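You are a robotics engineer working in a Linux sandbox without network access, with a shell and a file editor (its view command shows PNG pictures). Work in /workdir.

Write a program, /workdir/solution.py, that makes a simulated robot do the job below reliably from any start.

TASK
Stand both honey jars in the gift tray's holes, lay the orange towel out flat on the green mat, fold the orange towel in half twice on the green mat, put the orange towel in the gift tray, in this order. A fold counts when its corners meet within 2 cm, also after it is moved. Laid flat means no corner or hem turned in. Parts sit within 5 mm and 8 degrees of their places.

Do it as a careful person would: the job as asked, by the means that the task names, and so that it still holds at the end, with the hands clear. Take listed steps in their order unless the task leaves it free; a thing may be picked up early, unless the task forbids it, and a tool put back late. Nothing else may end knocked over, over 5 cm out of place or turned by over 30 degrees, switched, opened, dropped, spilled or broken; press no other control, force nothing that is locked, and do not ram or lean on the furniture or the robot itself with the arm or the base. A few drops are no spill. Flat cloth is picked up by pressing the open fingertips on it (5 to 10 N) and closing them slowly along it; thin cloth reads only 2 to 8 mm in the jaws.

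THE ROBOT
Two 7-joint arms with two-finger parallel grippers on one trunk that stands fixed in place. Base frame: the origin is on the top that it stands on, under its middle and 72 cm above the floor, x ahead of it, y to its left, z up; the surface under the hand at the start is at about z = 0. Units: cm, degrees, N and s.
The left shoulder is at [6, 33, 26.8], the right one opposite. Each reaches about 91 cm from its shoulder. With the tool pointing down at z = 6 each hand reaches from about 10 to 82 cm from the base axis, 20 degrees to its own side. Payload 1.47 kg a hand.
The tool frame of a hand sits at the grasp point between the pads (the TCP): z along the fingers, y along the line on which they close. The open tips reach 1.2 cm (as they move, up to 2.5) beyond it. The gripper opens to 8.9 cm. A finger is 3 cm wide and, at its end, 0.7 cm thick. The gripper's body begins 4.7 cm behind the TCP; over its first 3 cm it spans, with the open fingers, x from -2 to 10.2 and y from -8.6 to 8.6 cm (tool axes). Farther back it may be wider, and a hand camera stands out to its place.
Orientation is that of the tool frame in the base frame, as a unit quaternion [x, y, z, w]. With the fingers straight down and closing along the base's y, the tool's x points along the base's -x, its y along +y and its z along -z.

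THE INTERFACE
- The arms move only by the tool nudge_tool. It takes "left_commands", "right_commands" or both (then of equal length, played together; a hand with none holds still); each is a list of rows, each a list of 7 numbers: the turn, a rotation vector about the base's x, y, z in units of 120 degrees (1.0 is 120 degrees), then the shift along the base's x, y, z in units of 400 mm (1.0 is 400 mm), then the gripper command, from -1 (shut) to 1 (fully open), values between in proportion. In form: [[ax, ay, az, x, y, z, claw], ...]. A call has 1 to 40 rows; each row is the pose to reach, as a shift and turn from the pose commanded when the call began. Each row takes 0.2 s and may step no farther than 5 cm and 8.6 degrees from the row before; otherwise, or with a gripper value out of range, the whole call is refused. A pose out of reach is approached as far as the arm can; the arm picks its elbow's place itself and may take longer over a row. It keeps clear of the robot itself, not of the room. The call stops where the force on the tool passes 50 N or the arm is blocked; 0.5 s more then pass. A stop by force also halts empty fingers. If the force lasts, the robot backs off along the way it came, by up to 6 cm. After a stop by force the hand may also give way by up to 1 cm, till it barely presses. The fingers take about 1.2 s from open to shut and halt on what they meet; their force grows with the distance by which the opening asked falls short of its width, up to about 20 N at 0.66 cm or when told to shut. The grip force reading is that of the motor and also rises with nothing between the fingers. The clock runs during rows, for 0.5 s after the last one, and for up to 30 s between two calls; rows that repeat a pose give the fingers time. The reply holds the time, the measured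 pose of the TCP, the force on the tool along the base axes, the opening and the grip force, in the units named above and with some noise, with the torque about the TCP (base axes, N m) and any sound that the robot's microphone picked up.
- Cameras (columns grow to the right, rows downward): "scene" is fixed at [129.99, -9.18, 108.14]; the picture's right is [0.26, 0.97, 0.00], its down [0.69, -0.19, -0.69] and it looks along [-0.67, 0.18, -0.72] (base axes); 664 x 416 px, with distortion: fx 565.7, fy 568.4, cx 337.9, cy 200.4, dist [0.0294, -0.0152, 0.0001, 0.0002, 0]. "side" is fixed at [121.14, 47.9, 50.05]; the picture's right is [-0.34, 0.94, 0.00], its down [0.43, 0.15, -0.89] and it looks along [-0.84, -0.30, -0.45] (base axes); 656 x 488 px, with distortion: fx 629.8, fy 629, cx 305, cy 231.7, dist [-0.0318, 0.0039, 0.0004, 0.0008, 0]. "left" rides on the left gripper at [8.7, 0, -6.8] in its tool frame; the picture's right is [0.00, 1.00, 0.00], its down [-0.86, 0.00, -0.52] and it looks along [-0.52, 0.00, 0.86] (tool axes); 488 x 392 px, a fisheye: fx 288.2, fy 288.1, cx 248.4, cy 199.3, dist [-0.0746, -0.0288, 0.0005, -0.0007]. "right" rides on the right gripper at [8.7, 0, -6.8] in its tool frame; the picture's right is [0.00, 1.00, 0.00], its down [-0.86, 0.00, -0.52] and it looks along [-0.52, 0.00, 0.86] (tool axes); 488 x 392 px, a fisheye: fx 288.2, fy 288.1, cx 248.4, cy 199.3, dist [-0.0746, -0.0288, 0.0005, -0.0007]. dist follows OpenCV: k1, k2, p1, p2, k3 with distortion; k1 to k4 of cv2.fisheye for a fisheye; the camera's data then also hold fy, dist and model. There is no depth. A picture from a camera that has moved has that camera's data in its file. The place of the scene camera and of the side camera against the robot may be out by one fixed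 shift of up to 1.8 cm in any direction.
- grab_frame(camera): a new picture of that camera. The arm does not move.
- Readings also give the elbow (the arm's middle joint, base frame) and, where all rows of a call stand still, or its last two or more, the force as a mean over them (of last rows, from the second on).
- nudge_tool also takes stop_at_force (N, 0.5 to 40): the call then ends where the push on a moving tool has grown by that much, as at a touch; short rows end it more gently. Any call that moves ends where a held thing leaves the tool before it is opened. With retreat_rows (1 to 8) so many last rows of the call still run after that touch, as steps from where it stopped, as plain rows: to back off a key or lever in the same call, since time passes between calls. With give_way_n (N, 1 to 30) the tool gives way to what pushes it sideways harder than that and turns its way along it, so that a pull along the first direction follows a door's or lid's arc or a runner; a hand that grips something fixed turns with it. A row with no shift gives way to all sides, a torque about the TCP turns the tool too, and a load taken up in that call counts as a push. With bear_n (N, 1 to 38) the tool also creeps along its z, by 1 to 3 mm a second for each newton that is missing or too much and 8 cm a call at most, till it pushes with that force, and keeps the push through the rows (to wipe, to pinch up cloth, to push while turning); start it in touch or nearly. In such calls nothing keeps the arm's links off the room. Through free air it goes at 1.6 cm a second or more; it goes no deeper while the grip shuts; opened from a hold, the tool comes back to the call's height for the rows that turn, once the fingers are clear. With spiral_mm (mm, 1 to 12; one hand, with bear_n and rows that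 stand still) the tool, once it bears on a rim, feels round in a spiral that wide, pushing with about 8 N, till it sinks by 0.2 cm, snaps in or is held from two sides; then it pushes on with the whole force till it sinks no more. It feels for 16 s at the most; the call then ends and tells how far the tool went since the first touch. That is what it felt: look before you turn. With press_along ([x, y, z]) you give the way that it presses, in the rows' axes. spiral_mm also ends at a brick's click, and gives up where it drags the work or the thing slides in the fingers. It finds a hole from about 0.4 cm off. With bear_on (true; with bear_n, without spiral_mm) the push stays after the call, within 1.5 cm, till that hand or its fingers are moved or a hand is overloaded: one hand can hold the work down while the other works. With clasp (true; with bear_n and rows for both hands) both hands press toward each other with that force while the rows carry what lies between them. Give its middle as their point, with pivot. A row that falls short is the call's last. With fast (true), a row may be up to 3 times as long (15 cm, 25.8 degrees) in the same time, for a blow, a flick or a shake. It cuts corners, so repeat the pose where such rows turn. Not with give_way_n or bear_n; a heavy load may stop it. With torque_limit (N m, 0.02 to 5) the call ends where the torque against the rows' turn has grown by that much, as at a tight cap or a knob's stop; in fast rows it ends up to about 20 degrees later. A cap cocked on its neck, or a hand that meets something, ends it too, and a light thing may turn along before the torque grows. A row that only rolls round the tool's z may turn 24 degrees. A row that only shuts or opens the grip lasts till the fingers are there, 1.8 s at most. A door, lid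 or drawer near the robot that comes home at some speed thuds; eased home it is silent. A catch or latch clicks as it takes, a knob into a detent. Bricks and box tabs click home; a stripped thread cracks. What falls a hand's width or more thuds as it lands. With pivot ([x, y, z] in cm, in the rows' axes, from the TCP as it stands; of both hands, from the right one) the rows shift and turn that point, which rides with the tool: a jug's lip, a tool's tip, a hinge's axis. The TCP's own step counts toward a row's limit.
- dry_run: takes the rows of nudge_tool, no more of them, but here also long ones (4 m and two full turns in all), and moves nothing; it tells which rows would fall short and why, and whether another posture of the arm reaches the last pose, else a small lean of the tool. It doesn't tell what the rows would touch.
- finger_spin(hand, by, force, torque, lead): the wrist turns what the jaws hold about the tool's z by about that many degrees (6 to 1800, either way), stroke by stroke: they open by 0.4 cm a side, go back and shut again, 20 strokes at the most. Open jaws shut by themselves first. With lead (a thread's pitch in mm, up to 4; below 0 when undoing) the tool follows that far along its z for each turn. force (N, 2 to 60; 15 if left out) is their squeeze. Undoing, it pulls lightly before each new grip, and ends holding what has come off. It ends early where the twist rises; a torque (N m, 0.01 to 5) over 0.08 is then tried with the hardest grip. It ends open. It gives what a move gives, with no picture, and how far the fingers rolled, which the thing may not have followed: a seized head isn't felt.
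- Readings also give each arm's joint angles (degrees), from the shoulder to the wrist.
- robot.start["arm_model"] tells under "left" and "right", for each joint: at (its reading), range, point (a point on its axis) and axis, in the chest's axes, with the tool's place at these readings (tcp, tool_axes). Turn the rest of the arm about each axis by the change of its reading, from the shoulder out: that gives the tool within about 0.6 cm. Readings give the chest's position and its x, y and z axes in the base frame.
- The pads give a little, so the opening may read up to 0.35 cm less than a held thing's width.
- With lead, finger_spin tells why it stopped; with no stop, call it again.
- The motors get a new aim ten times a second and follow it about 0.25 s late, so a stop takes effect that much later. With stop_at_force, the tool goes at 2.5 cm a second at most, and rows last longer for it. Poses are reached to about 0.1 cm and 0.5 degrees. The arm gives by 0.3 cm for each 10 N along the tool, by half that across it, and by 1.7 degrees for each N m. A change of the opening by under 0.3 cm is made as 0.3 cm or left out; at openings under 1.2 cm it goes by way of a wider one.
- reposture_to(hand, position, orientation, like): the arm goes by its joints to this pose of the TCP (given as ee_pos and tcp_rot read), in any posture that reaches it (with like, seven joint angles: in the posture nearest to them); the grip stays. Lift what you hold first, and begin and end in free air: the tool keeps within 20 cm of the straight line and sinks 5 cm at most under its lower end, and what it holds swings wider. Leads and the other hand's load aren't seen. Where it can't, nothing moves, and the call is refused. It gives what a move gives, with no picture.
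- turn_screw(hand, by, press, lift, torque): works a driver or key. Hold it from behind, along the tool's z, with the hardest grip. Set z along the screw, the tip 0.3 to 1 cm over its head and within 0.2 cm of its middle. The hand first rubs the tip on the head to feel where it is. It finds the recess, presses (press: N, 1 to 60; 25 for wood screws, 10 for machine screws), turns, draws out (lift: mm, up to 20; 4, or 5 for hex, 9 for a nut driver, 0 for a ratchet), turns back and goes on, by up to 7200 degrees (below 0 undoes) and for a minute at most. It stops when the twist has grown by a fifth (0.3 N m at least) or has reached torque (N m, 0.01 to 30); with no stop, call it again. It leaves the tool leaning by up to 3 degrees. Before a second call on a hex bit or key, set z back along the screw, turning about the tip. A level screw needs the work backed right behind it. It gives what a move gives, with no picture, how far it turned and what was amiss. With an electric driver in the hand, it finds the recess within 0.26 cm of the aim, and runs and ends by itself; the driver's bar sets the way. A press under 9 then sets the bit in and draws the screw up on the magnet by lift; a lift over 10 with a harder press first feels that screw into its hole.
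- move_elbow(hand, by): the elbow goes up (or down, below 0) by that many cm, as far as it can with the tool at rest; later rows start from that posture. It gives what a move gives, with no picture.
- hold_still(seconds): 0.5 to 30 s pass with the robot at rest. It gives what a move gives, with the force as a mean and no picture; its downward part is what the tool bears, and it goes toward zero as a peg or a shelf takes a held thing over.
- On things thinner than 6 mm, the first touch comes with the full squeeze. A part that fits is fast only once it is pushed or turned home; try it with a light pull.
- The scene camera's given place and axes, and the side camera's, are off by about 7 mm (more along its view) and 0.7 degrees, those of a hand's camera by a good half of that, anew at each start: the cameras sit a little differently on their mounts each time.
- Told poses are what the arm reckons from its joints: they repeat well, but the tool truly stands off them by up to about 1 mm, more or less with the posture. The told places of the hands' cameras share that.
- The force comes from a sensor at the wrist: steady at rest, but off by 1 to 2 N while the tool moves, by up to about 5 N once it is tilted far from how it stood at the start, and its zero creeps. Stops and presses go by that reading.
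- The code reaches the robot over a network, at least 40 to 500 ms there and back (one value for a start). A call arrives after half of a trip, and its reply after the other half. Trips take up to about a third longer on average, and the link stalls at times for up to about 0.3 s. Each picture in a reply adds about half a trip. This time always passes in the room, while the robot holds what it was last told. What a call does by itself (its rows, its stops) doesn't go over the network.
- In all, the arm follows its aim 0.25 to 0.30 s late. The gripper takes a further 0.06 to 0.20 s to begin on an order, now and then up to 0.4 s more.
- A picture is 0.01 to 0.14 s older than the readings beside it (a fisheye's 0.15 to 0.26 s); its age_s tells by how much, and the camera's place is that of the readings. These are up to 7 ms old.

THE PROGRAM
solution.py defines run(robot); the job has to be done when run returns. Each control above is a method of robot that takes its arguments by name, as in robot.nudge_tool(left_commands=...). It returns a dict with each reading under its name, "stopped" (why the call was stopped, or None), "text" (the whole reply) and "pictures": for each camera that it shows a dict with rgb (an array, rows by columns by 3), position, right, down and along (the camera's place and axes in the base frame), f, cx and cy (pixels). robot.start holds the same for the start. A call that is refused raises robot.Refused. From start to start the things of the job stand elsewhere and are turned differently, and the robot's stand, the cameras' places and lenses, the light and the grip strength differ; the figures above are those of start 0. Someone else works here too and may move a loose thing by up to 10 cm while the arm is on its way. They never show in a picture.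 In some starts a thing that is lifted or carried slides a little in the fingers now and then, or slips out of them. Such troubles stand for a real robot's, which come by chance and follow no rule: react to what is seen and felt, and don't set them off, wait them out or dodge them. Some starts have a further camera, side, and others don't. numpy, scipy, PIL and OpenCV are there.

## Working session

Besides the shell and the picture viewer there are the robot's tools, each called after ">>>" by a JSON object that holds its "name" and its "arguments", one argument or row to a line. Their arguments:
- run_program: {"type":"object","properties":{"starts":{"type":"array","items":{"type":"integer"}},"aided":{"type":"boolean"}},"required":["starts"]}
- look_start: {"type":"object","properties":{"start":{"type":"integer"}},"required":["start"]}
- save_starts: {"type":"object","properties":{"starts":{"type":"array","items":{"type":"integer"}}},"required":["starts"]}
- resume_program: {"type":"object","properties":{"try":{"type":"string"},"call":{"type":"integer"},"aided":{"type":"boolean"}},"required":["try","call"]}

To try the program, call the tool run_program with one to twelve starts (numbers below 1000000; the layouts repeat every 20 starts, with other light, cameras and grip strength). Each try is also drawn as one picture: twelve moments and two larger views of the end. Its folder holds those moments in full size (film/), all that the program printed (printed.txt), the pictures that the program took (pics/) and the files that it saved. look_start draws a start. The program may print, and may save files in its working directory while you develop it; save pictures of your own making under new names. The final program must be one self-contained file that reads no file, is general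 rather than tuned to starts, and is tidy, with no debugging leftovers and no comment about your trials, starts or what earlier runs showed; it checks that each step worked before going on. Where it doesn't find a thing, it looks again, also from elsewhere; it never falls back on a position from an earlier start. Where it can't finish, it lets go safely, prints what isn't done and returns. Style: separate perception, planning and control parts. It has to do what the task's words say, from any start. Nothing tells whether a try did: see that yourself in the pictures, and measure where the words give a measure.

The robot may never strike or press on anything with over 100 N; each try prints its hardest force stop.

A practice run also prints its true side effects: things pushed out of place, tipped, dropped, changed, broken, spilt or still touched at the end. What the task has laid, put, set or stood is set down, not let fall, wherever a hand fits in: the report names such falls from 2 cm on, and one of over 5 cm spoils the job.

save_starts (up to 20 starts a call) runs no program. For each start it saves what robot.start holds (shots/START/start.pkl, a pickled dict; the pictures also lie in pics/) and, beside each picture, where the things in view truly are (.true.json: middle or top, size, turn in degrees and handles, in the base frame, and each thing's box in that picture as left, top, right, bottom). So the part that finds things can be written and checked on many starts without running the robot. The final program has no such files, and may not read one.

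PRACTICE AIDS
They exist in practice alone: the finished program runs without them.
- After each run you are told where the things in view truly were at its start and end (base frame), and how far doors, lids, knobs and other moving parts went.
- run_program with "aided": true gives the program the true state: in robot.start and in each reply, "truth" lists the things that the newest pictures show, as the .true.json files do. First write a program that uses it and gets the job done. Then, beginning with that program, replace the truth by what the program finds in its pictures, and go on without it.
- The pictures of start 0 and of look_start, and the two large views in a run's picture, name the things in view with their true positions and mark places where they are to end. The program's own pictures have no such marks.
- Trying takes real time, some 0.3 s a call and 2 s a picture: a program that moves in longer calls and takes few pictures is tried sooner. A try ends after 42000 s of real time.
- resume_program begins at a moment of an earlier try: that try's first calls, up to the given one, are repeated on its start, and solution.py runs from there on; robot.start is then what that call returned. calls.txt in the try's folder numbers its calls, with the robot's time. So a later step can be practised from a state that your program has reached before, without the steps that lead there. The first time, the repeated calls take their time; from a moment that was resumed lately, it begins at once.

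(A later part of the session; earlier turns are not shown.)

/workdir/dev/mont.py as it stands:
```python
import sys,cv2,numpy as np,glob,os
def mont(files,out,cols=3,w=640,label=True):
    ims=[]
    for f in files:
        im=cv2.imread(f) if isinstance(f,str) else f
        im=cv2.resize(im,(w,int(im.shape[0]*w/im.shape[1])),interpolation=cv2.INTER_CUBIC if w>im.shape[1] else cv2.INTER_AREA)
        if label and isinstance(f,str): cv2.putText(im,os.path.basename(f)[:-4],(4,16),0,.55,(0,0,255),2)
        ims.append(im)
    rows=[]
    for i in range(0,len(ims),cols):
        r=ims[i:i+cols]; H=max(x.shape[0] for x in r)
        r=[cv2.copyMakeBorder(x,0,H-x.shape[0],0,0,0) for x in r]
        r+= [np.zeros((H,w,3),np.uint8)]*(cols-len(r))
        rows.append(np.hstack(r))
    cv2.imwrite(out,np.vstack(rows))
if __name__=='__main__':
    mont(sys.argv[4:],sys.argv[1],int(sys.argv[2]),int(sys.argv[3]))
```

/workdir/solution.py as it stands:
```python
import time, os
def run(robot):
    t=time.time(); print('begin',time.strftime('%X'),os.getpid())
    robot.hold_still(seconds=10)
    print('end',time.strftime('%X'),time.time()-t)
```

```bash
cd /workdir
mkdir -p src; cat > src/a_head.py <<'E'
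"""Stand the honey jars in the gift tray, spread the towel on the mat, fold it twice and put it in the tray.

Lengths are in cm, angles in degrees, forces in N, all in the robot's base frame.
"""
from dataclasses import dataclass

import cv2
import numpy as np
from scipy.optimize import least_squares
from scipy.spatial.transform import Rotation

cv2.setNumThreads(1)

HANDS = ('left', 'right')
SHOULDER = {'left': np.array([6., 33.]), 'right': np.array([6., -33.])}
FULL_GAP = 8.9


class Setback(Exception):
    """A step did not come out as planned."""


def unit(v):
    return np.asarray(v, float) / max(np.linalg.norm(v), 1e-9)


def heading(angle):
    return np.array([np.cos(np.radians(angle)), np.sin(np.radians(angle))])


def bearing(v):
    return float(np.degrees(np.arctan2(v[1], v[0])))


def normal(v):
    return np.array([-v[1], v[0]])


def nearest_turn(angle, wanted, period=180.):
    """The angle, changed by whole periods, that comes closest to the wanted one."""
    return angle + period * round((wanted - angle) / period)
E
cat > src/d_control.py <<'E'


# ------------------------------------------------------------------ control

def pose(xy, z, yaw=180., lean=(0., 0.), gap=0.):
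    """A hand's pose. At yaw 180 its camera is on the far side; lean is where and how far the fingers point."""
    return np.array([xy[0], xy[1], z, yaw, lean[0], lean[1], gap], float)


def changed(old, xy=None, z=None, yaw=None, lean=None, gap=None, shift=(0., 0., 0.)):
    new = old.copy()
    for part, value in ((slice(0, 2), xy), (2, z), (3, yaw), (slice(4, 6), lean), (6, gap)):
        if value is not None:
            new[part] = value
    new[:3] += shift
    return new


def orientation(p):
    lean = Rotation.from_rotvec([p[5], -p[4], 0], degrees=True)
    return lean * Rotation.from_euler('z', p[3], degrees=True) * Rotation.from_quat([0, 1, 0, 0])


class Arms:
    """Moves the two hands along straight lines between poses and keeps the newest readings."""

    def __init__(self, robot):
        self.robot = robot
        self.readings = dict(robot.start)
        self.aim = {}
        for hand in HANDS:
            self.aim[hand] = pose((0, 0), 0, gap=FULL_GAP)
            self.adopt_measured(hand)

    def at(self, hand):
        return np.array(self.readings[hand + '_ee_pos'], float)

    def turned(self, hand):
        return Rotation.from_quat(self.readings[hand + '_tcp_rot'])

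    def width(self, hand):
        return self.readings[hand + '_grip_width']

    def force(self, hand):
        return np.array(self.readings[hand + '_wrist_force'], float)

    def call(self, control, **arguments):
        reply = getattr(self.robot, control)(**arguments)
        self.readings.update(reply)
        return reply

    def adopt_measured(self, hand):
        fingers = self.turned(hand).apply([0, 0, 1])
        lean = unit(fingers[:2]) * np.degrees(np.arccos(np.clip(-fingers[2], -1, 1)))
        upright = Rotation.from_rotvec([-lean[1], lean[0], 0], degrees=True) * self.turned(hand)
        yaw = nearest_turn(bearing(upright.apply([-1, 0, 0])), self.aim[hand][3], 360.)
        self.aim[hand] = pose(self.at(hand), self.at(hand)[2], yaw, lean, self.aim[hand][6])

    def commands(self, paths):
        rows = {}
        for hand, poses in paths.items():
            back = self.turned(hand).inv()
            rows[hand + '_commands'] = [
                [*((orientation(p) * back).as_rotvec(degrees=True) / 120).tolist(),
                 *((p[:3] - self.at(hand)) / 40).tolist(),
                 float(np.clip(2 * p[6] / FULL_GAP - 1, -1, 1))] for p in poses]
        return rows

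    def interpolate(self, ways, step, turn):
        """Cuts the ways, lists of poses of equal length for each hand, into rows that keep in step."""
        paths = {hand: [] for hand in ways}
        last = {hand: changed(self.aim[hand], xy=self.at(hand)[:2], z=self.at(hand)[2]) for hand in ways}
        for stops in zip(*ways.values()):
            stops = dict(zip(ways, stops))
            count = 1
            for hand, stop in stops.items():
                d = stop - last[hand]
                rolls_only = np.linalg.norm(d[4:6]) < 1 and np.linalg.norm(stop[4:6]) < 1 and turn > 7
                swing = abs(d[3]) / 20 if rolls_only else np.hypot(d[3], 1.15 * np.linalg.norm(d[4:6])) / turn
                count = max(count, int(np.ceil(np.linalg.norm(d[:3]) / step)), int(np.ceil(swing)))
            for hand, stop in stops.items():
                paths[hand] += [last[hand] + (stop - last[hand]) * k / count for k in range(1, count + 1)]
            last = stops
        return paths

    def follow(self, ways, step=4.5, turn=7.5, **options):
        """Moves through the ways and returns why the move was stopped, or None."""
        paths = self.interpolate(ways, step, turn)
        count = len(next(iter(paths.values())))
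        for first in range(0, count, 40):
            part = {hand: poses[first:first + 40] for hand, poses in paths.items()}
            stopped = self.call('nudge_tool', **self.commands(part), **options)['stopped']
            for hand, poses in part.items():
                self.aim[hand] = poses[-1].copy()
            if stopped or any(self.is_off(hand) for hand in part):
                for hand in part:
                    self.adopt_measured(hand)
                return stopped or 'fell short'
        return None

    def is_off(self, hand):
        twist = (orientation(self.aim[hand]) * self.turned(hand).inv()).magnitude()
        return np.linalg.norm(self.aim[hand][:3] - self.at(hand)) > 1.5 or np.degrees(twist) > 3

    def can_follow(self, ways):
        paths = self.interpolate(ways, 60., 60.)
        return 'fall short' not in self.robot.dry_run(**self.commands(paths))['text']

    def reposture(self, hand, goal):
        """Goes to the pose with the elbow straight up and the wrist in the middle of its range."""
        azimuth = bearing(goal[:2] - SHOULDER[hand])
        like = [-azimuth, -15., 0., 110., 0., 75., goal[3] - azimuth - 180.]
        self.call('reposture_to', hand=hand, position=goal[:3].tolist(),
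                  orientation=orientation(goal).as_quat().tolist(), like=like)
        self.aim[hand] = changed(goal, gap=self.aim[hand][6])

    def picture(self, camera):
        return self.call('grab_frame', camera=camera)['pictures'][camera]
E
cat > dev/x1.py <<'E'
import os,time,pickle
LOG=open('log.txt','w')
def log(*a): print(*a,file=LOG,flush=True)
def st(A,tag):
    L=A.readings; log(tag,'t',L['time'],*[f"| {h[0]} {np.round(L[h+'_ee_pos'],1).tolist()} J{np.round(L[h+'_joint angles']).astype(int).tolist()} e{np.round(L[h+'_elbow']).astype(int).tolist()}" for h in HANDS])
def over(xy,z,yaw): 
    return pose(np.array(xy)+heading(yaw)*3.95,z-10.3,yaw,-31*heading(yaw),FULL_GAP)
def run(robot):
    A=Arms(robot); T=robot.start['truth']; T=T['things'] if isinstance(T,dict) else T
    m=np.array([t for t in T if 'mat' in t['name']][0]['top'][:2]); log('mat',m)
    def go(tag,**w):
        try: r=A.follow({h:[p,p,p] for h,p in w.items()})
        except robot.Refused as e: r='REFUSED '+str(e)[:150]
        st(A,tag+' '+str(r))
    for h,g in (('right',pose((35,-30),30)),('left',pose((38,22),32))):
        try: A.reposture(h,g)
        except robot.Refused as e: log('REFUSED',e)
        st(A,'rep '+h)
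    go('v0',left=over((40,12),48,180)); A.picture('left')
    c=np.array([max(m[0],32),m[1]])
    go('v1',left=over(c,44,100)); A.picture('left')
    go('v2',left=over(c+[0,3],38,260)); A.picture('left')
    go('tray',left=over((max(m[0]-2,26),m[1]+37.5),36,200)); A.picture('left')
    go('tray2',left=over((max(m[0]-9,22),m[1]+37.5),27,200)); A.picture('left')
    go('park',left=pose((33,45),28)); 
    go('r0',right=over(c+[0,-8],44,200)); A.picture('right')
    go('r1',right=over(m+[9,-30],36,180)); A.picture('right')
    def can(tag,**w):
        r=robot.dry_run(**A.commands(A.interpolate({h:(p if isinstance(p,list) else [p]) for h,p in w.items()},60,60)))['text']
        log('  dry',tag,'OK' if 'fall short' not in r else r[:330].replace('\n',' '))
    xn=max(m[0]-15.75,12.5)+1.2; y=m[1]-2
    go('f1',left=pose((xn,y),14,180,gap=4),right=pose((xn+29,y),14,180,gap=4))
    can('down',left=pose((xn,y),2.7,180),right=pose((xn+29,y),2.7,180))
    go('f1up',left=pose((xn,y),26,180),right=pose((xn+29,y),26,180))
    x0=max(m[0]-12,22); y0=m[1]-8
    for a in (30,60,90):
        cc=np.array([xn+14.5,y])*(1-a/90)+np.array([x0,y0])*a/90; d=heading(-a)*14.5
        go('rot%d'%a,left=pose(cc-d,26,180-a),right=pose(cc+d,26,180-a))
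    go('lay',left=pose((x0+21,y0+14.5),14,90,(-30,0)),right=pose((x0+21,y0-14.5),14,90,(-30,0)))
    can('down',left=pose((x0+21,y0+14.5),3,90,(-30,0)),right=pose((x0+21,y0-14.5),3,90,(-30,0)))
    go('f2a',left=pose((x0+1.3,y0+12),16,180),right=pose((x0+20,y0-12),16,180))
    go('f2',left=pose((x0+1.3,y0),14,180,gap=7.8),right=pose((x0+20,y0),14,180,gap=7.8))
    can('down',left=pose((x0+1.3,y0),2.7,180),right=pose((x0+20,y0),2.7,180))
    for dy,l in ((8,30),(-8,-30),(14,30)):
        can('lay2 %d'%dy,left=pose((x0+1.3,y0+dy),3,180,(0,-l)),right=pose((x0+20,y0+dy),3,180,(0,-l)))
    go('wide',left=pose((30,m[1]+20),34,180),right=pose((30,m[1]-20),34,180))
    for x,l in ((25,0),(21,-20),(18,-35),(16,-45)):
        can('near %d'%x,left=pose((x,30),3,180,(l,0)),right=pose((x,-9),3,180,(l,0)))
    can('far',left=pose((m[0]+20,m[1]+20),34,180),right=pose((m[0]+20,m[1]-20),34,180))
    for xy,z,l in (((35,10),57,0),((40,15),57,30),((40,15),58,45),((45,10),50,0),((45,10),58,50)):
        can('high %s %d %d'%(xy,z,l),left=pose(xy,z,180,l*unit(np.array(xy)-SHOULDER['left'])),right=pose((30,-30),30))
E
cat src/a_head.py src/d_control.py dev/x1.py > solution.py
```

```text
(no output)
```

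>>> {"name": "run_program", "arguments": {
  "starts": [0,1,2,7,8,9,11,12,14,16,17,19],
  "aided": true
}}

```text
start 0: the program ran to its end; ended at 61 s after 42 calls; force stops 0; side effects: none; picture: runs/028_start0/film.png
truly, at the start (base frame, cm): little honey jar middle [42.1, 20.3, 3.8], turned 66.0 degrees; little honey jar middle [42.7, 30.6, 3.8], turned 115.0 degrees; orange towel middle [49.5, -22.0, 2.1], its own corners [[38.7, -31.2, 0.6], [40.2, -22.8, 0.1], [61.4, -16.7, 0.7], [45.2, -26.2, 5.6]], 20% lying open; green mat top [40.0, 10.5, 0.0], turned 90.0 degrees; gift tray top [47.5, 48.0, 0.5], turned 90.0 degrees; gift tray middle [44.0, 48.0, 1.8], turned 90.0 degrees
truly, at the end (base frame, cm): little honey jar middle [42.1, 20.3, 3.8], turned 66.0 degrees; little honey jar middle [42.7, 30.6, 3.8], turned 115.0 degrees; orange towel middle [49.5, -22.0, 2.1], its own corners [[38.7, -31.2, 0.6], [40.2, -22.8, 0.1], [61.4, -16.7, 0.7], [45.2, -26.2, 5.6]], 20% lying open; green mat top [40.0, 10.5, 0.0], turned 90.0 degrees; gift tray top [47.5, 48.0, 0.5], turned 90.0 degrees; gift tray middle [44.0, 48.0, 1.8], turned 90.0 degrees

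start 1: the program ran to its end; ended at 48 s after 42 calls; force stops 0; side effects: none; picture: runs/028_start1/film.png
truly, at the start (base frame, cm): little honey jar middle [32.7, 19.0, 3.8], turned 65.0 degrees; little honey jar middle [39.1, 28.3, 3.8], turned 114.0 degrees; orange towel middle [44.5, -22.0, 2.1], its own corners [[33.7, -31.2, 0.6], [35.2, -22.8, 0.1], [56.4, -16.7, 0.7], [40.2, -26.2, 5.6]], 20% lying open; green mat top [35.0, 10.5, 0.0], turned 90.0 degrees; gift tray top [42.5, 48.0, 0.5], turned 90.0 degrees; gift tray middle [39.0, 48.0, 1.8], turned 90.0 degrees
truly, at the end (base frame, cm): little honey jar middle [32.7, 19.0, 3.8], turned 65.0 degrees; little honey jar middle [39.1, 28.3, 3.8], turned 114.0 degrees; orange towel middle [44.5, -22.0, 2.1], its own corners [[33.7, -31.2, 0.6], [35.2, -22.8, 0.1], [56.4, -16.7, 0.7], [40.2, -26.2, 5.6]], 20% lying open; green mat top [35.0, 10.5, 0.0], turned 90.0 degrees; gift tray top [42.5, 48.0, 0.5], turned 90.0 degrees; gift tray middle [39.0, 48.0, 1.8], turned 90.0 degrees

start 2: the program ran to its end; ended at 47 s after 42 calls; force stops 0; side effects: none; picture: runs/028_start2/film.png
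truly, at the start (base frame, cm): little honey jar middle [45.1, 14.2, 3.8], turned 58.0 degrees; little honey jar middle [41.0, 26.5, 3.8], turned 93.0 degrees; orange towel middle [49.5, -27.0, 2.1], its own corners [[38.7, -36.2, 0.6], [40.2, -27.8, 0.1], [61.4, -21.7, 0.7], [45.2, -31.2, 5.6]], 20% lying open; green mat top [40.0, 5.5, 0.0], turned 90.0 degrees; gift tray top [47.5, 43.0, 0.5], turned 90.0 degrees; gift tray middle [44.0, 43.0, 1.8], turned 90.0 degrees
truly, at the end (base frame, cm): little honey jar middle [45.1, 14.2, 3.8], turned 58.0 degrees; little honey jar middle [41.0, 26.5, 3.8], turned 93.0 degrees; orange towel middle [49.5, -27.0, 2.1], its own corners [[38.7, -36.2, 0.6], [40.2, -27.8, 0.1], [61.4, -21.7, 0.7], [45.2, -31.2, 5.6]], 20% lying open; green mat top [40.0, 5.5, 0.0], turned 90.0 degrees; gift tray top [47.5, 43.0, 0.5], turned 90.0 degrees; gift tray middle [44.0, 43.0, 1.8], turned 90.0 degrees

start 7: the program ran to its end; ended at 52 s after 42 calls; force stops 0; side effects: none; picture: runs/028_start7/film.png
truly, at the start (base frame, cm): little honey jar middle [20.7, 20.6, 3.8], turned 114.0 degrees; little honey jar middle [23.7, 31.7, 3.8], turned 69.0 degrees; orange towel middle [29.5, -17.0, 2.1], its own corners [[18.7, -26.2, 0.6], [20.3, -17.8, 0.1], [41.4, -11.7, 0.7], [25.2, -21.2, 5.6]], 20% lying open; green mat top [20.0, 15.5, 0.0], turned 90.0 degrees; gift tray top [27.5, 53.0, 0.5], turned 90.0 degrees; gift tray middle [24.0, 53.0, 1.8], turned 90.0 degrees
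truly, at the end (base frame, cm): little honey jar middle [20.7, 20.6, 3.8], turned 114.0 degrees; little honey jar middle [23.7, 31.7, 3.8], turned 69.0 degrees; orange towel middle [29.5, -17.0, 2.1], its own corners [[18.7, -26.2, 0.6], [20.3, -17.8, 0.1], [41.4, -11.7, 0.7], [25.2, -21.2, 5.6]], 20% lying open; green mat top [20.0, 15.5, 0.0], turned 90.0 degrees; gift tray top [27.5, 53.0, 0.5], turned 90.0 degrees; gift tray middle [24.0, 53.0, 1.8], turned 90.0 degrees

start 8: the program ran to its end; ended at 47 s after 42 calls; force stops 0; side effects: none; picture: runs/028_start8/film.png
truly, at the start (base frame, cm): little honey jar middle [33.8, 18.6, 3.8], turned 128.0 degrees; little honey jar middle [35.5, 29.6, 3.8], turned 92.0 degrees; orange towel middle [44.5, -22.0, 2.1], its own corners [[33.7, -31.2, 0.6], [35.2, -22.8, 0.1], [56.4, -16.7, 0.7], [40.2, -26.2, 5.6]], 20% lying open; green mat top [35.0, 10.5, 0.0], turned 90.0 degrees; gift tray top [42.5, 48.0, 0.5], turned 90.0 degrees; gift tray middle [39.0, 48.0, 1.8], turned 90.0 degrees
truly, at the end (base frame, cm): little honey jar middle [33.8, 18.6, 3.8], turned 128.0 degrees; little honey jar middle [35.5, 29.6, 3.8], turned 92.0 degrees; orange towel middle [44.5, -22.0, 2.1], its own corners [[33.7, -31.2, 0.6], [35.2, -22.8, 0.1], [56.4, -16.7, 0.7], [40.2, -26.2, 5.6]], 20% lying open; green mat top [35.0, 10.5, 0.0], turned 90.0 degrees; gift tray top [42.5, 48.0, 0.5], turned 90.0 degrees; gift tray middle [39.0, 48.0, 1.8], turned 90.0 degrees

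start 9: the program ran to its end; ended at 54 s after 42 calls; force stops 0; side effects: none; picture: runs/028_start9/film.png
truly, at the start (base frame, cm): little honey jar middle [31.9, 21.9, 3.8], turned 71.0 degrees; little honey jar middle [35.3, 31.6, 3.8], turned 54.0 degrees; orange towel middle [39.5, -17.0, 2.1], its own corners [[28.7, -26.2, 0.6], [30.3, -17.8, 0.1], [51.4, -11.7, 0.7], [35.2, -21.2, 5.6]], 20% lying open; green mat top [30.0, 15.5, 0.0], turned 90.0 degrees; gift tray top [37.5, 53.0, 0.5], turned 90.0 degrees; gift tray middle [34.0, 53.0, 1.8], turned 90.0 degrees
truly, at the end (base frame, cm): little honey jar middle [31.9, 21.9, 3.8], turned 71.0 degrees; little honey jar middle [35.3, 31.6, 3.8], turned 54.0 degrees; orange towel middle [39.5, -17.0, 2.1], its own corners [[28.7, -26.2, 0.6], [30.3, -17.8, 0.1], [51.4, -11.7, 0.7], [35.2, -21.2, 5.6]], 20% lying open; green mat top [30.0, 15.5, 0.0], turned 90.0 degrees; gift tray top [37.5, 53.0, 0.5], turned 90.0 degrees; gift tray middle [34.0, 53.0, 1.8], turned 90.0 degrees

start 11: the program ran to its end; ended at 55 s after 42 calls; force stops 0; side effects: none; picture: runs/028_start11/film.png
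truly, at the start (base frame, cm): little honey jar middle [34.2, 24.0, 3.8], turned 64.0 degrees; little honey jar middle [38.9, 32.5, 3.8], turned 115.0 degrees; orange towel middle [44.5, -17.0, 2.1], its own corners [[33.7, -26.2, 0.6], [35.3, -17.8, 0.1], [56.4, -11.7, 0.7], [40.2, -21.2, 5.6]], 20% lying open; green mat top [35.0, 15.5, 0.0], turned 90.0 degrees; gift tray top [42.5, 53.0, 0.5], turned 90.0 degrees; gift tray middle [39.0, 53.0, 1.8], turned 90.0 degrees
truly, at the end (base frame, cm): little honey jar middle [34.2, 24.0, 3.8], turned 64.0 degrees; little honey jar middle [38.9, 32.5, 3.8], turned 115.0 degrees; orange towel middle [44.5, -17.0, 2.1], its own corners [[33.7, -26.2, 0.6], [35.3, -17.8, 0.1], [56.4, -11.7, 0.7], [40.2, -21.2, 5.6]], 20% lying open; green mat top [35.0, 15.5, 0.0], turned 90.0 degrees; gift tray top [42.5, 53.0, 0.5], turned 90.0 degrees; gift tray middle [39.0, 53.0, 1.8], turned 90.0 degrees

start 12: the program ran to its end; ended at 52 s after 42 calls; force stops 0; side effects: none; picture: runs/028_start12/film.png
truly, at the start (base frame, cm): little honey jar middle [43.3, 15.0, 3.8], turned 74.0 degrees; little honey jar middle [38.2, 25.1, 3.8], turned 78.0 degrees; orange towel middle [49.5, -27.0, 2.1], its own corners [[38.7, -36.2, 0.6], [40.2, -27.8, 0.1], [61.4, -21.7, 0.7], [45.2, -31.2, 5.6]], 20% lying open; green mat top [40.0, 5.5, 0.0], turned 90.0 degrees; gift tray top [47.5, 43.0, 0.5], turned 90.0 degrees; gift tray middle [44.0, 43.0, 1.8], turned 90.0 degrees
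truly, at the end (base frame, cm): little honey jar middle [43.3, 15.0, 3.8], turned 74.0 degrees; little honey jar middle [38.2, 25.1, 3.8], turned 78.0 degrees; orange towel middle [49.5, -27.0, 2.1], its own corners [[38.7, -36.2, 0.6], [40.2, -27.8, 0.1], [61.4, -21.7, 0.7], [45.2, -31.2, 5.6]], 20% lying open; green mat top [40.0, 5.5, 0.0], turned 90.0 degrees; gift tray top [47.5, 43.0, 0.5], turned 90.0 degrees; gift tray middle [44.0, 43.0, 1.8], turned 90.0 degrees

start 14: the program ran to its end; ended at 50 s after 42 calls; force stops 0; side effects: none; picture: runs/028_start14/film.png
truly, at the start (base frame, cm): little honey jar middle [32.8, 25.5, 3.8], turned 64.0 degrees; little honey jar middle [39.9, 36.0, 3.8], turned 54.0 degrees; orange towel middle [44.5, -17.0, 2.1], its own corners [[33.7, -26.2, 0.6], [35.3, -17.8, 0.1], [56.4, -11.7, 0.7], [40.2, -21.2, 5.6]], 20% lying open; green mat top [35.0, 15.5, 0.0], turned 90.0 degrees; gift tray top [42.5, 53.0, 0.5], turned 90.0 degrees; gift tray middle [39.0, 53.0, 1.8], turned 90.0 degrees
truly, at the end (base frame, cm): little honey jar middle [32.8, 25.5, 3.8], turned 64.0 degrees; little honey jar middle [39.9, 36.0, 3.8], turned 54.0 degrees; orange towel middle [44.5, -17.0, 2.1], its own corners [[33.7, -26.2, 0.6], [35.3, -17.8, 0.1], [56.4, -11.7, 0.7], [40.2, -21.2, 5.6]], 20% lying open; green mat top [35.0, 15.5, 0.0], turned 90.0 degrees; gift tray top [42.5, 53.0, 0.5], turned 90.0 degrees; gift tray middle [39.0, 53.0, 1.8], turned 90.0 degrees

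start 16: the program ran to its end; ended at 58 s after 42 calls; force stops 0; side effects: none; picture: runs/028_start16/film.png
truly, at the start (base frame, cm): little honey jar middle [20.8, 20.2, 3.8], turned 124.0 degrees; little honey jar middle [23.8, 37.1, 3.8], turned 96.0 degrees; orange towel middle [29.5, -17.0, 2.1], its own corners [[18.7, -26.2, 0.6], [20.3, -17.8, 0.1], [41.4, -11.7, 0.7], [25.2, -21.2, 5.6]], 20% lying open; green mat top [20.0, 15.5, 0.0], turned 90.0 degrees; gift tray top [27.5, 53.0, 0.5], turned 90.0 degrees; gift tray middle [24.0, 53.0, 1.8], turned 90.0 degrees
truly, at the end (base frame, cm): little honey jar middle [20.8, 20.2, 3.8], turned 124.0 degrees; little honey jar middle [23.8, 37.1, 3.8], turned 96.0 degrees; orange towel middle [29.5, -17.0, 2.1], its own corners [[18.7, -26.2, 0.6], [20.3, -17.8, 0.1], [41.4, -11.7, 0.7], [25.2, -21.2, 5.6]], 20% lying open; green mat top [20.0, 15.5, 0.0], turned 90.0 degrees; gift tray top [27.5, 53.0, 0.5], turned 90.0 degrees; gift tray middle [24.0, 53.0, 1.8], turned 90.0 degrees

start 17: the program ran to its end; ended at 61 s after 42 calls; force stops 0; side effects: none; picture: runs/028_start17/film.png
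truly, at the start (base frame, cm): little honey jar middle [18.4, 22.1, 3.8], turned 60.0 degrees; little honey jar middle [24.8, 31.5, 3.8], turned 77.0 degrees; orange towel middle [29.5, -17.0, 2.1], its own corners [[18.7, -26.2, 0.6], [20.3, -17.8, 0.1], [41.4, -11.7, 0.7], [25.2, -21.2, 5.6]], 20% lying open; green mat top [20.0, 15.5, 0.0], turned 90.0 degrees; gift tray top [27.5, 53.0, 0.5], turned 90.0 degrees; gift tray middle [24.0, 53.0, 1.8], turned 90.0 degrees
truly, at the end (base frame, cm): little honey jar middle [18.4, 22.1, 3.8], turned 60.0 degrees; little honey jar middle [24.8, 31.5, 3.8], turned 77.0 degrees; orange towel middle [29.5, -17.0, 2.1], its own corners [[18.7, -26.2, 0.6], [20.3, -17.8, 0.1], [41.4, -11.7, 0.7], [25.2, -21.2, 5.6]], 20% lying open; green mat top [20.0, 15.5, 0.0], turned 90.0 degrees; gift tray top [27.5, 53.0, 0.5], turned 90.0 degrees; gift tray middle [24.0, 53.0, 1.8], turned 90.0 degrees

start 19: the program ran to its end; ended at 55 s after 42 calls; force stops 0; side effects: none; picture: runs/028_start19/film.png
truly, at the start (base frame, cm): little honey jar middle [30.2, 20.6, 3.8], turned 126.0 degrees; little honey jar middle [28.6, 34.8, 3.8], turned 96.0 degrees; orange towel middle [39.5, -17.0, 2.1], its own corners [[28.7, -26.2, 0.6], [30.3, -17.8, 0.1], [51.4, -11.7, 0.7], [35.3, -21.1, 5.6]], 20% lying open; green mat top [30.0, 15.5, 0.0], turned 90.0 degrees; gift tray top [37.4, 53.0, 0.5], turned 90.0 degrees; gift tray middle [34.0, 53.0, 1.8], turned 90.0 degrees
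truly, at the end (base frame, cm): little honey jar middle [30.2, 20.6, 3.8], turned 126.0 degrees; little honey jar middle [28.6, 34.8, 3.8], turned 96.0 degrees; orange towel middle [39.5, -17.0, 2.1], its own corners [[28.7, -26.2, 0.6], [30.3, -17.8, 0.1], [51.4, -11.7, 0.7], [35.3, -21.1, 5.6]], 20% lying open; green mat top [30.0, 15.5, 0.0], turned 90.0 degrees; gift tray top [37.4, 53.0, 0.5], turned 90.0 degrees; gift tray middle [34.0, 53.0, 1.8], turned 90.0 degrees
```

```bash
cd /workdir; cat runs/028_start0/log.txt; cat runs/028_start16/log.txt
```

```text
mat [40.  10.5]
rep right t 3.5 | l [43.6, 33.0, 25.2] J[47, -26, -41, 132, -18, 70, -164] e[2, 42, 55] | r [35.0, -30.1, 30.0] J[-26, -41, 23, 137, 15, 82, -10] e[-7, -24, 52]
rep left t 8.1 | l [38.0, 22.0, 32.0] J[8, -28, 9, 128, 4, 80, 15] e[-3, 34, 55] | r [35.0, -30.0, 30.0] J[-26, -41, 23, 137, 15, 82, -10] e[-7, -24, 52]
v0 None t 10.4 | l [36.1, 12.0, 37.7] J[10, -46, 25, 137, 2, 59, 32] e[-12, 34, 51] | r [35.0, -30.0, 30.0] J[-26, -41, 23, 137, 15, 82, -10] e[-7, -24, 52]
v1 None t 14.8 | l [39.3, 14.4, 33.7] J[42, -35, -22, 136, 16, 60, -64] e[-2, 43, 54] | r [35.0, -30.0, 30.0] J[-26, -41, 23, 137, 15, 82, -10] e[-7, -24, 52]
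v2 None t 21.4 | l [39.3, 9.6, 27.7] J[18, 1, 32, 109, -24, 91, 134] e[10, 29, 56] | r [35.0, -30.0, 30.0] J[-26, -41, 23, 137, 15, 82, -10] e[-7, -24, 52]
tray None t 25.1 | l [34.2, 46.6, 25.7] J[11, -71, -34, 165, -46, 56, 27] e[-19, 41, 40] | r [35.0, -30.0, 30.0] J[-26, -41, 23, 137, 15, 82, -10] e[-7, -24, 52]
tray2 None t 27.4 | l [27.6, 46.6, 17.0] J[6, -116, -60, 181, -72, 87, 24] e[-21, 40, 16] | r [35.0, -30.0, 30.0] J[-26, -41, 23, 137, 15, 82, -10] e[-7, -24, 52]
park None t 30.4 | l [33.0, 45.1, 28.1] J[52, -66, -46, 136, -42, 99, 22] e[-7, 55, 42] | r [35.0, -30.0, 30.0] J[-26, -41, 23, 137, 15, 82, -10] e[-7, -24, 52]
r0 None t 33.1 | l [33.0, 45.1, 28.1] J[52, -66, -46, 136, -42, 99, 22] e[-7, 55, 42] | r [36.2, 1.2, 33.7] J[-15, -47, 54, 131, 35, 52, 4] e[-12, -24, 49]
r1 None t 36.1 | l [33.0, 45.1, 28.1] J[52, -66, -46, 136, -42, 99, 22] e[-7, 55, 42] | r [45.1, -19.6, 25.7] J[-26, -44, 47, 150, 35, 36, -3] e[-8, -22, 50]
f1 None t 39.7 | l [25.4, 8.5, 14.0] J[85, -28, -34, 155, -20, 51, 67] e[8, 43, 55] | r [54.4, 8.6, 14.0] J[-106, -49, 128, 76, 38, 72, 20] e[17, -11, 43]
  dry down OK
f1up None t 41.9 | l [25.4, 8.5, 26.0] J[85, -38, -27, 141, -17, 74, 68] e[7, 47, 53] | r [54.4, 8.5, 26.0] J[-110, -46, 126, 61, 35, 89, 24] e[18, -13, 45]
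rot30 REFUSED row 1 steps farther than a row can; nothing moved t 41.9 | l [25.4, 8.5, 26.0] J[85, -38, -27, 141, -17, 74, 68] e[7, 47, 53] | r [54.4, 8.5, 26.0] J[-110, -46, 126, 61, 35, 89, 24] e[18, -13, 45]
rot60 REFUSED row 1 steps farther than a row can; nothing moved t 41.9 | l [25.4, 8.5, 26.0] J[85, -38, -27, 141, -17, 74, 68] e[7, 47, 53] | r [54.4, 8.5, 26.0] J[-110, -46, 126, 61, 35, 89, 24] e[18, -13, 45]
rot90 REFUSED row 1 steps farther than a row can; nothing moved t 41.9 | l [25.4, 8.5, 26.0] J[85, -38, -27, 141, -17, 74, 68] e[7, 47, 53] | r [54.4, 8.5, 26.0] J[-110, -46, 126, 61, 35, 89, 24] e[18, -13, 45]
lay None t 46.8 | l [49.0, 17.0, 14.0] J[147, -49, -112, 94, -27, 93, -48] e[28, 42, 45] | r [49.0, -12.0, 14.0] J[-114, -50, 114, 88, 44, 103, 84] e[20, -13, 44]
  dry down OK
f2a None t 51.0 | l [29.4, 14.6, 16.1] J[74, -36, -35, 155, -24, 58, 58] e[5, 47, 53] | r [48.0, -9.5, 15.9] J[-82, -21, 107, 120, 24, 56, 12] e[9, -21, 54]
f2 None t 52.9 | l [29.2, 2.4, 14.0] J[87, -10, -34, 142, -8, 47, 59] e[9, 34, 56] | r [48.0, 2.5, 14.0] J[-90, -34, 121, 104, 34, 61, 18] e[11, -14, 50]
  dry down OK
  dry lay2 8 OK
  dry lay2 -8 right hand would fall short: row 1 (row 1: the arm would meet the other arm; short by 1.0 cm and 2.0 degrees; another posture of the arm reaches the last pose)
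  dry lay2 14 right hand would fall short: row 1 (row 1: the arm is stretched; short by 2.7 cm and 4.0 degrees; no clear posture reaches the last pose from here; it does with the tool turned by [30.0, 0.0, 0.0] degrees about the base axes)
wide None t 57.2 | l [30.0, 30.6, 34.0] J[64, -60, -30, 134, -27, 101, 43] e[-2, 55, 45] | r [30.0, -9.5, 34.0] J[-15, -41, 40, 123, 25, 90, 18] e[-9, -26, 52]
  dry near 25 OK
  dry near 21 OK
  dry near 18 OK
  dry near 16 left hand would fall short: row 1 (row 1: the arm would meet the robot's body; short by 2.0 cm and 3.0 degrees; another posture of the arm reaches the last pose)
  dry far OK
  dry high (35, 10) 57 0 OK
  dry high (40, 15) 57 30 OK
  dry high (40, 15) 58 45 OK
  dry high (45, 10) 50 0 OK
  dry high (45, 10) 58 50 OK
mat [20.  15.5]
rep right t 3.4 | l [6.8, 73.0, 30.2] J[-85, -15, -3, 120, -1, 75, 92] e[6, 30, 56] | r [35.0, -30.0, 30.0] J[-25, -41, 22, 137, 14, 82, -10] e[-7, -25, 52]
rep left t 6.5 | l [38.0, 21.9, 32.1] J[9, -28, 8, 128, 4, 80, 15] e[-3, 34, 55] | r [35.0, -30.0, 30.0] J[-25, -41, 22, 137, 14, 82, -10] e[-7, -25, 52]
v0 None t 8.7 | l [36.0, 12.0, 37.6] J[12, -46, 25, 138, 1, 58, 33] e[-12, 34, 51] | r [35.0, -30.0, 30.0] J[-25, -41, 22, 137, 14, 82, -10] e[-7, -25, 52]
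v1 None t 13.0 | l [31.4, 19.4, 33.7] J[43, -58, -24, 147, 5, 69, -55] e[-9, 50, 46] | r [35.0, -30.0, 30.0] J[-25, -41, 22, 137, 14, 82, -10] e[-7, -25, 52]
v2 None t 19.5 | l [31.3, 14.6, 27.8] J[-9, -31, 52, 128, -4, 86, 116] e[-5, 27, 54] | r [35.0, -30.0, 30.0] J[-25, -41, 22, 137, 14, 82, -10] e[-7, -25, 52]
tray None t 23.2 | l [22.3, 51.6, 25.6] J[-1, -105, -40, 167, -48, 84, 9] e[-23, 36, 23] | r [35.0, -30.0, 30.0] J[-25, -41, 22, 137, 14, 82, -10] e[-7, -25, 52]
tray2 None t 25.5 | l [18.2, 51.7, 16.8] J[-39, -111, -61, 181, -52, 81, -17] e[-19, 19, 18] | r [35.0, -30.0, 30.0] J[-25, -41, 22, 137, 14, 82, -10] e[-7, -25, 52]
park None t 28.4 | l [33.0, 45.0, 28.0] J[21, -46, -33, 139, -23, 82, 0] e[-10, 42, 51] | r [35.0, -30.0, 30.0] J[-25, -41, 22, 137, 14, 82, -10] e[-7, -25, 52]
r0 None t 31.4 | l [33.0, 45.0, 28.0] J[21, -46, -33, 139, -23, 82, 0] e[-10, 42, 51] | r [28.2, 6.2, 33.7] J[-12, -58, 58, 128, 40, 61, 12] e[-16, -24, 45]
r1 None t 34.1 | l [33.0, 45.0, 28.0] J[21, -46, -33, 139, -23, 82, 0] e[-10, 42, 51] | r [25.1, -14.5, 25.7] J[6, -88, 44, 163, 35, 70, 19] e[-23, -32, 32]
f1 None t 37.6 | l [13.7, 13.5, 14.0] J[48, -57, 23, 172, 21, 64, 51] e[-10, 48, 47] | r [42.7, 13.5, 14.0] J[-80, -51, 112, 90, 48, 73, 24] e[7, -9, 44]
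  dry down OK
f1up None t 39.7 | l [13.7, 13.6, 26.0] J[44, -60, 17, 153, 14, 86, 51] e[-12, 48, 46] | r [42.7, 13.5, 26.1] J[-82, -45, 106, 78, 42, 87, 28] e[8, -11, 47]
rot30 REFUSED row 1 steps farther than a row can; nothing moved t 39.7 | l [13.7, 13.6, 26.0] J[44, -60, 17, 153, 14, 86, 51] e[-12, 48, 46] | r [42.7, 13.5, 26.1] J[-82, -45, 106, 78, 42, 87, 28] e[8, -11, 47]
rot60 REFUSED row 1 steps farther than a row can; nothing moved t 39.7 | l [13.7, 13.6, 26.0] J[44, -60, 17, 153, 14, 86, 51] e[-12, 48, 46] | r [42.7, 13.5, 26.1] J[-82, -45, 106, 78, 42, 87, 28] e[8, -11, 47]
rot90 REFUSED row 1 steps farther than a row can; nothing moved t 39.7 | l [13.7, 13.6, 26.0] J[44, -60, 17, 153, 14, 86, 51] e[-12, 48, 46] | r [42.7, 13.5, 26.1] J[-82, -45, 106, 78, 42, 87, 28] e[8, -11, 47]
lay None t 44.5 | l [43.1, 22.0, 14.0] J[42, 16, -32, 113, 13, 83, -86] e[17, 27, 54] | r [43.0, -7.1, 13.9] J[-97, -54, 102, 97, 52, 106, 85] e[14, -9, 43]
  dry down OK
f2a None t 48.6 | l [23.2, 19.5, 16.0] J[40, -52, -3, 168, -2, 64, 40] e[-9, 46, 49] | r [42.0, -4.4, 16.0] J[-61, -38, 90, 122, 42, 65, 8] e[2, -15, 50]
f2 None t 50.5 | l [23.3, 7.4, 14.0] J[47, -25, 9, 156, 5, 48, 52] e[0, 38, 55] | r [42.0, 7.4, 14.0] J[-73, -45, 106, 105, 47, 68, 18] e[4, -11, 47]
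  dry down OK
  dry lay2 8 OK
  dry lay2 -8 left hand would fall short: row 1 (row 1: the arm would meet the other arm; short by 6.2 cm and 14.0 degrees; no clear posture reaches the last pose from here; it does with the tool turned by [15.0, 0.0, 0.0] degrees about the base axes)
  dry lay2 14 right hand would fall short: row 1 (row 1: the arm is stretched; short by 3.2 cm and 5.0 degrees; no clear posture reaches the last pose from here; it does with the tool turned by [30.0, 0.0, 0.0] degrees about the base axes)
wide None t 54.5 | l [30.0, 35.5, 34.0] J[31, -51, -21, 135, -16, 94, 16] e[-10, 45, 49] | r [30.0, -4.5, 34.0] J[-26, -43, 51, 117, 32, 92, 19] e[-8, -22, 51]
  dry near 25 OK
  dry near 21 OK
  dry near 18 OK
  dry near 16 left hand would fall short: row 1 (row 1: the arm would meet the robot's body; short by 1.8 cm and 2.0 degrees; another posture of the arm reaches the last pose)
  dry far OK
  dry high (35, 10) 57 0 OK
  dry high (40, 15) 57 30 OK
  dry high (40, 15) 58 45 OK
  dry high (45, 10) 50 0 OK
  dry high (45, 10) 58 50 OK
```

```bash
cd /workdir; grep -h -v " OK\| None " runs/028_start*/log.txt | grep -v "^rot\|^rep\|^mat" | cut -c1-130 | sed 's/short by.*//' | sort | uniq -c; ls runs/028_start0/pics | grep png; python3 dev/mont.py dev/m.png 4 440 $(for s in 0 1 2 7 8 9 11 12 14 16 17 19; do ls runs/028_start$s/pics/*left.png | grep -v /000_ | head -1; done)
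```

```text
      9   dry lay2 -8 left hand would fall short: row 1 (row 1: the arm would meet the other arm; 
      3   dry lay2 -8 right hand would fall short: row 1 (row 1: the arm would meet the other arm; 
      1   dry lay2 14 left hand would fall short: row 1 (row 1: the arm would meet the robot's body; 
      8   dry lay2 14 right hand would fall short: row 1 (row 1: the arm is stretched; 
     12   dry near 16 left hand would fall short: row 1 (row 1: the arm would meet the robot's body; 
      1 tray2 fell short t 22.5 | l [24.3, 46.8, 19.4] J[-6, -116, -46, 181, -53, 85, 13] e[-22, 34, 17] | r [35.0, -30.0, 30.0] J[-25, -4
      1 tray2 fell short t 23.0 | l [24.4, 46.7, 19.4] J[-6, -116, -46, 181, -53, 85, 13] e[-22, 34, 17] | r [35.0, -30.0, 30.0] J[-25, -4
      1 tray2 fell short t 23.2 | l [28.9, 41.7, 18.7] J[26, -116, -45, 181, -67, 92, 42] e[-18, 49, 18] | r [35.0, -30.0, 30.0] J[-25, -4
      1 tray2 fell short t 24.8 | l [28.8, 41.7, 18.6] J[26, -116, -44, 181, -66, 92, 42] e[-18, 49, 18] | r [35.0, -30.1, 30.0] J[-25, -4
000_left.png
000_right.png
000_scene.png
000_side.png
005_left.png
008_left.png
011_left.png
013_left.png
016_left.png
020_right.png
022_right.png
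```

View /workdir/dev/m.png

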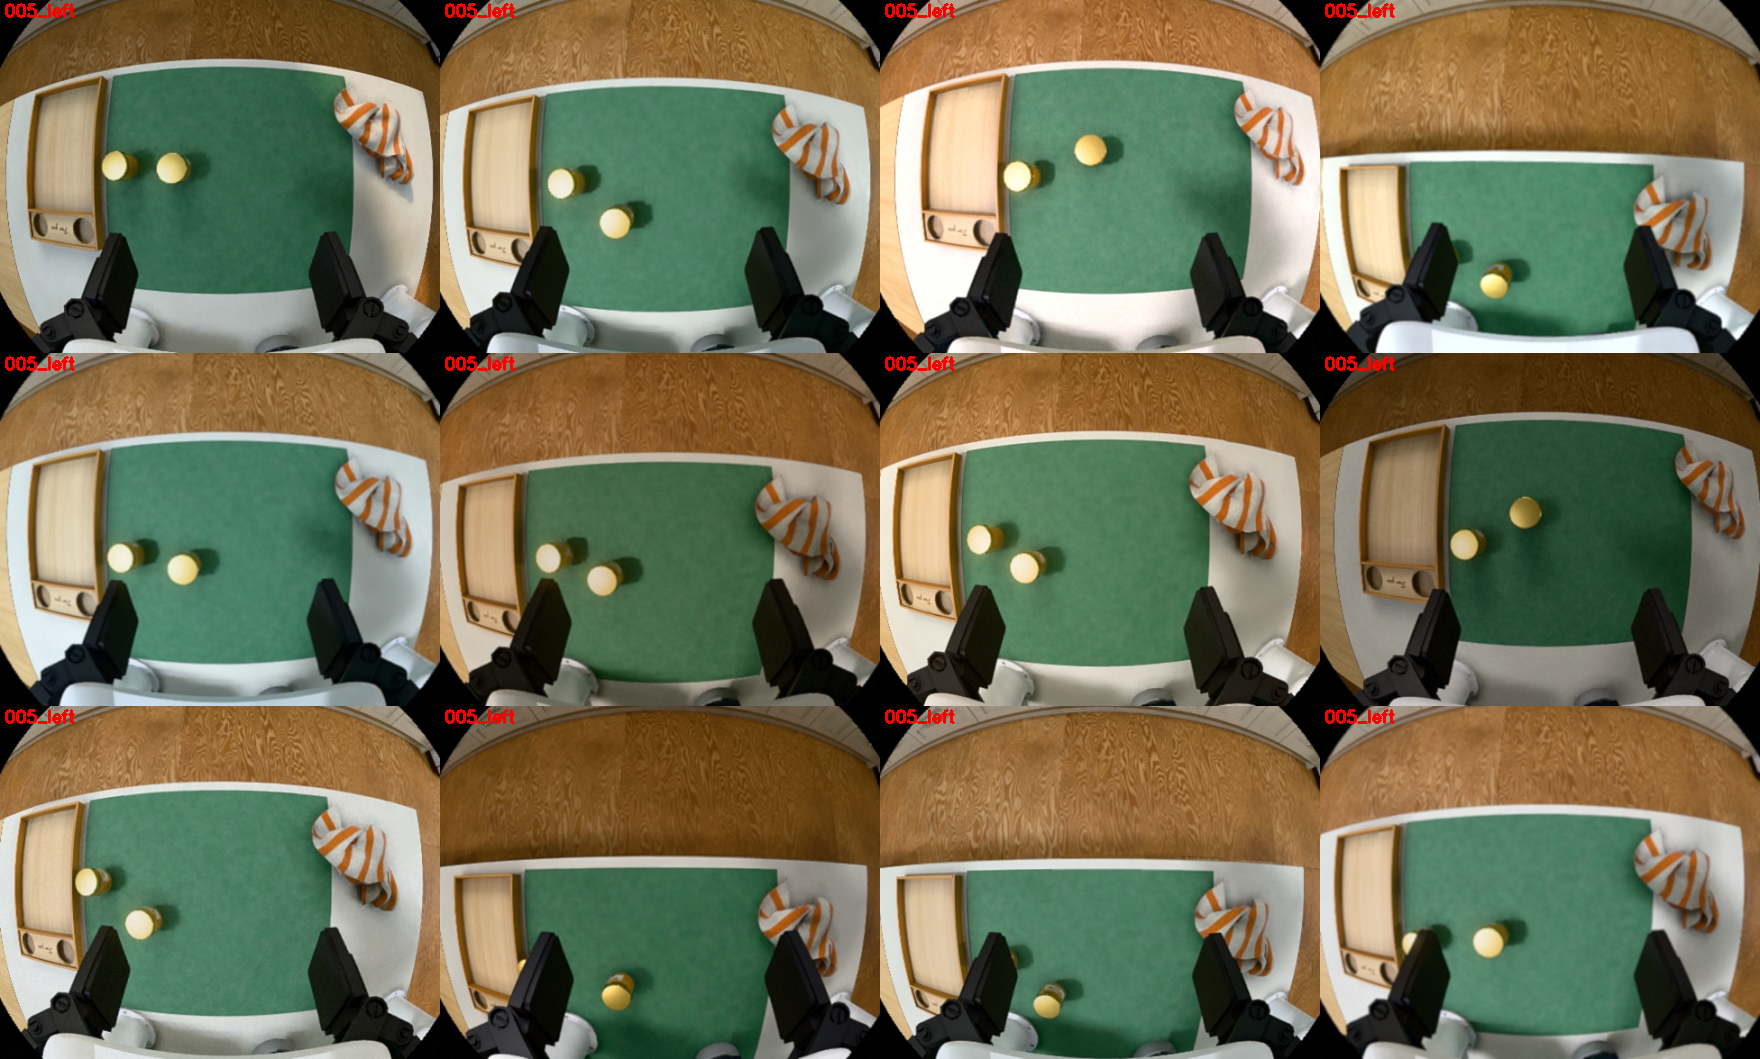

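```bash
cd /workdir; python3 dev/mont.py dev/m.png 4 440 $(for s in 0 7 12 19; do ls runs/028_start$s/pics/*left.png | grep -v /000_ | tail -4; done)
```

```text
(no output)
```

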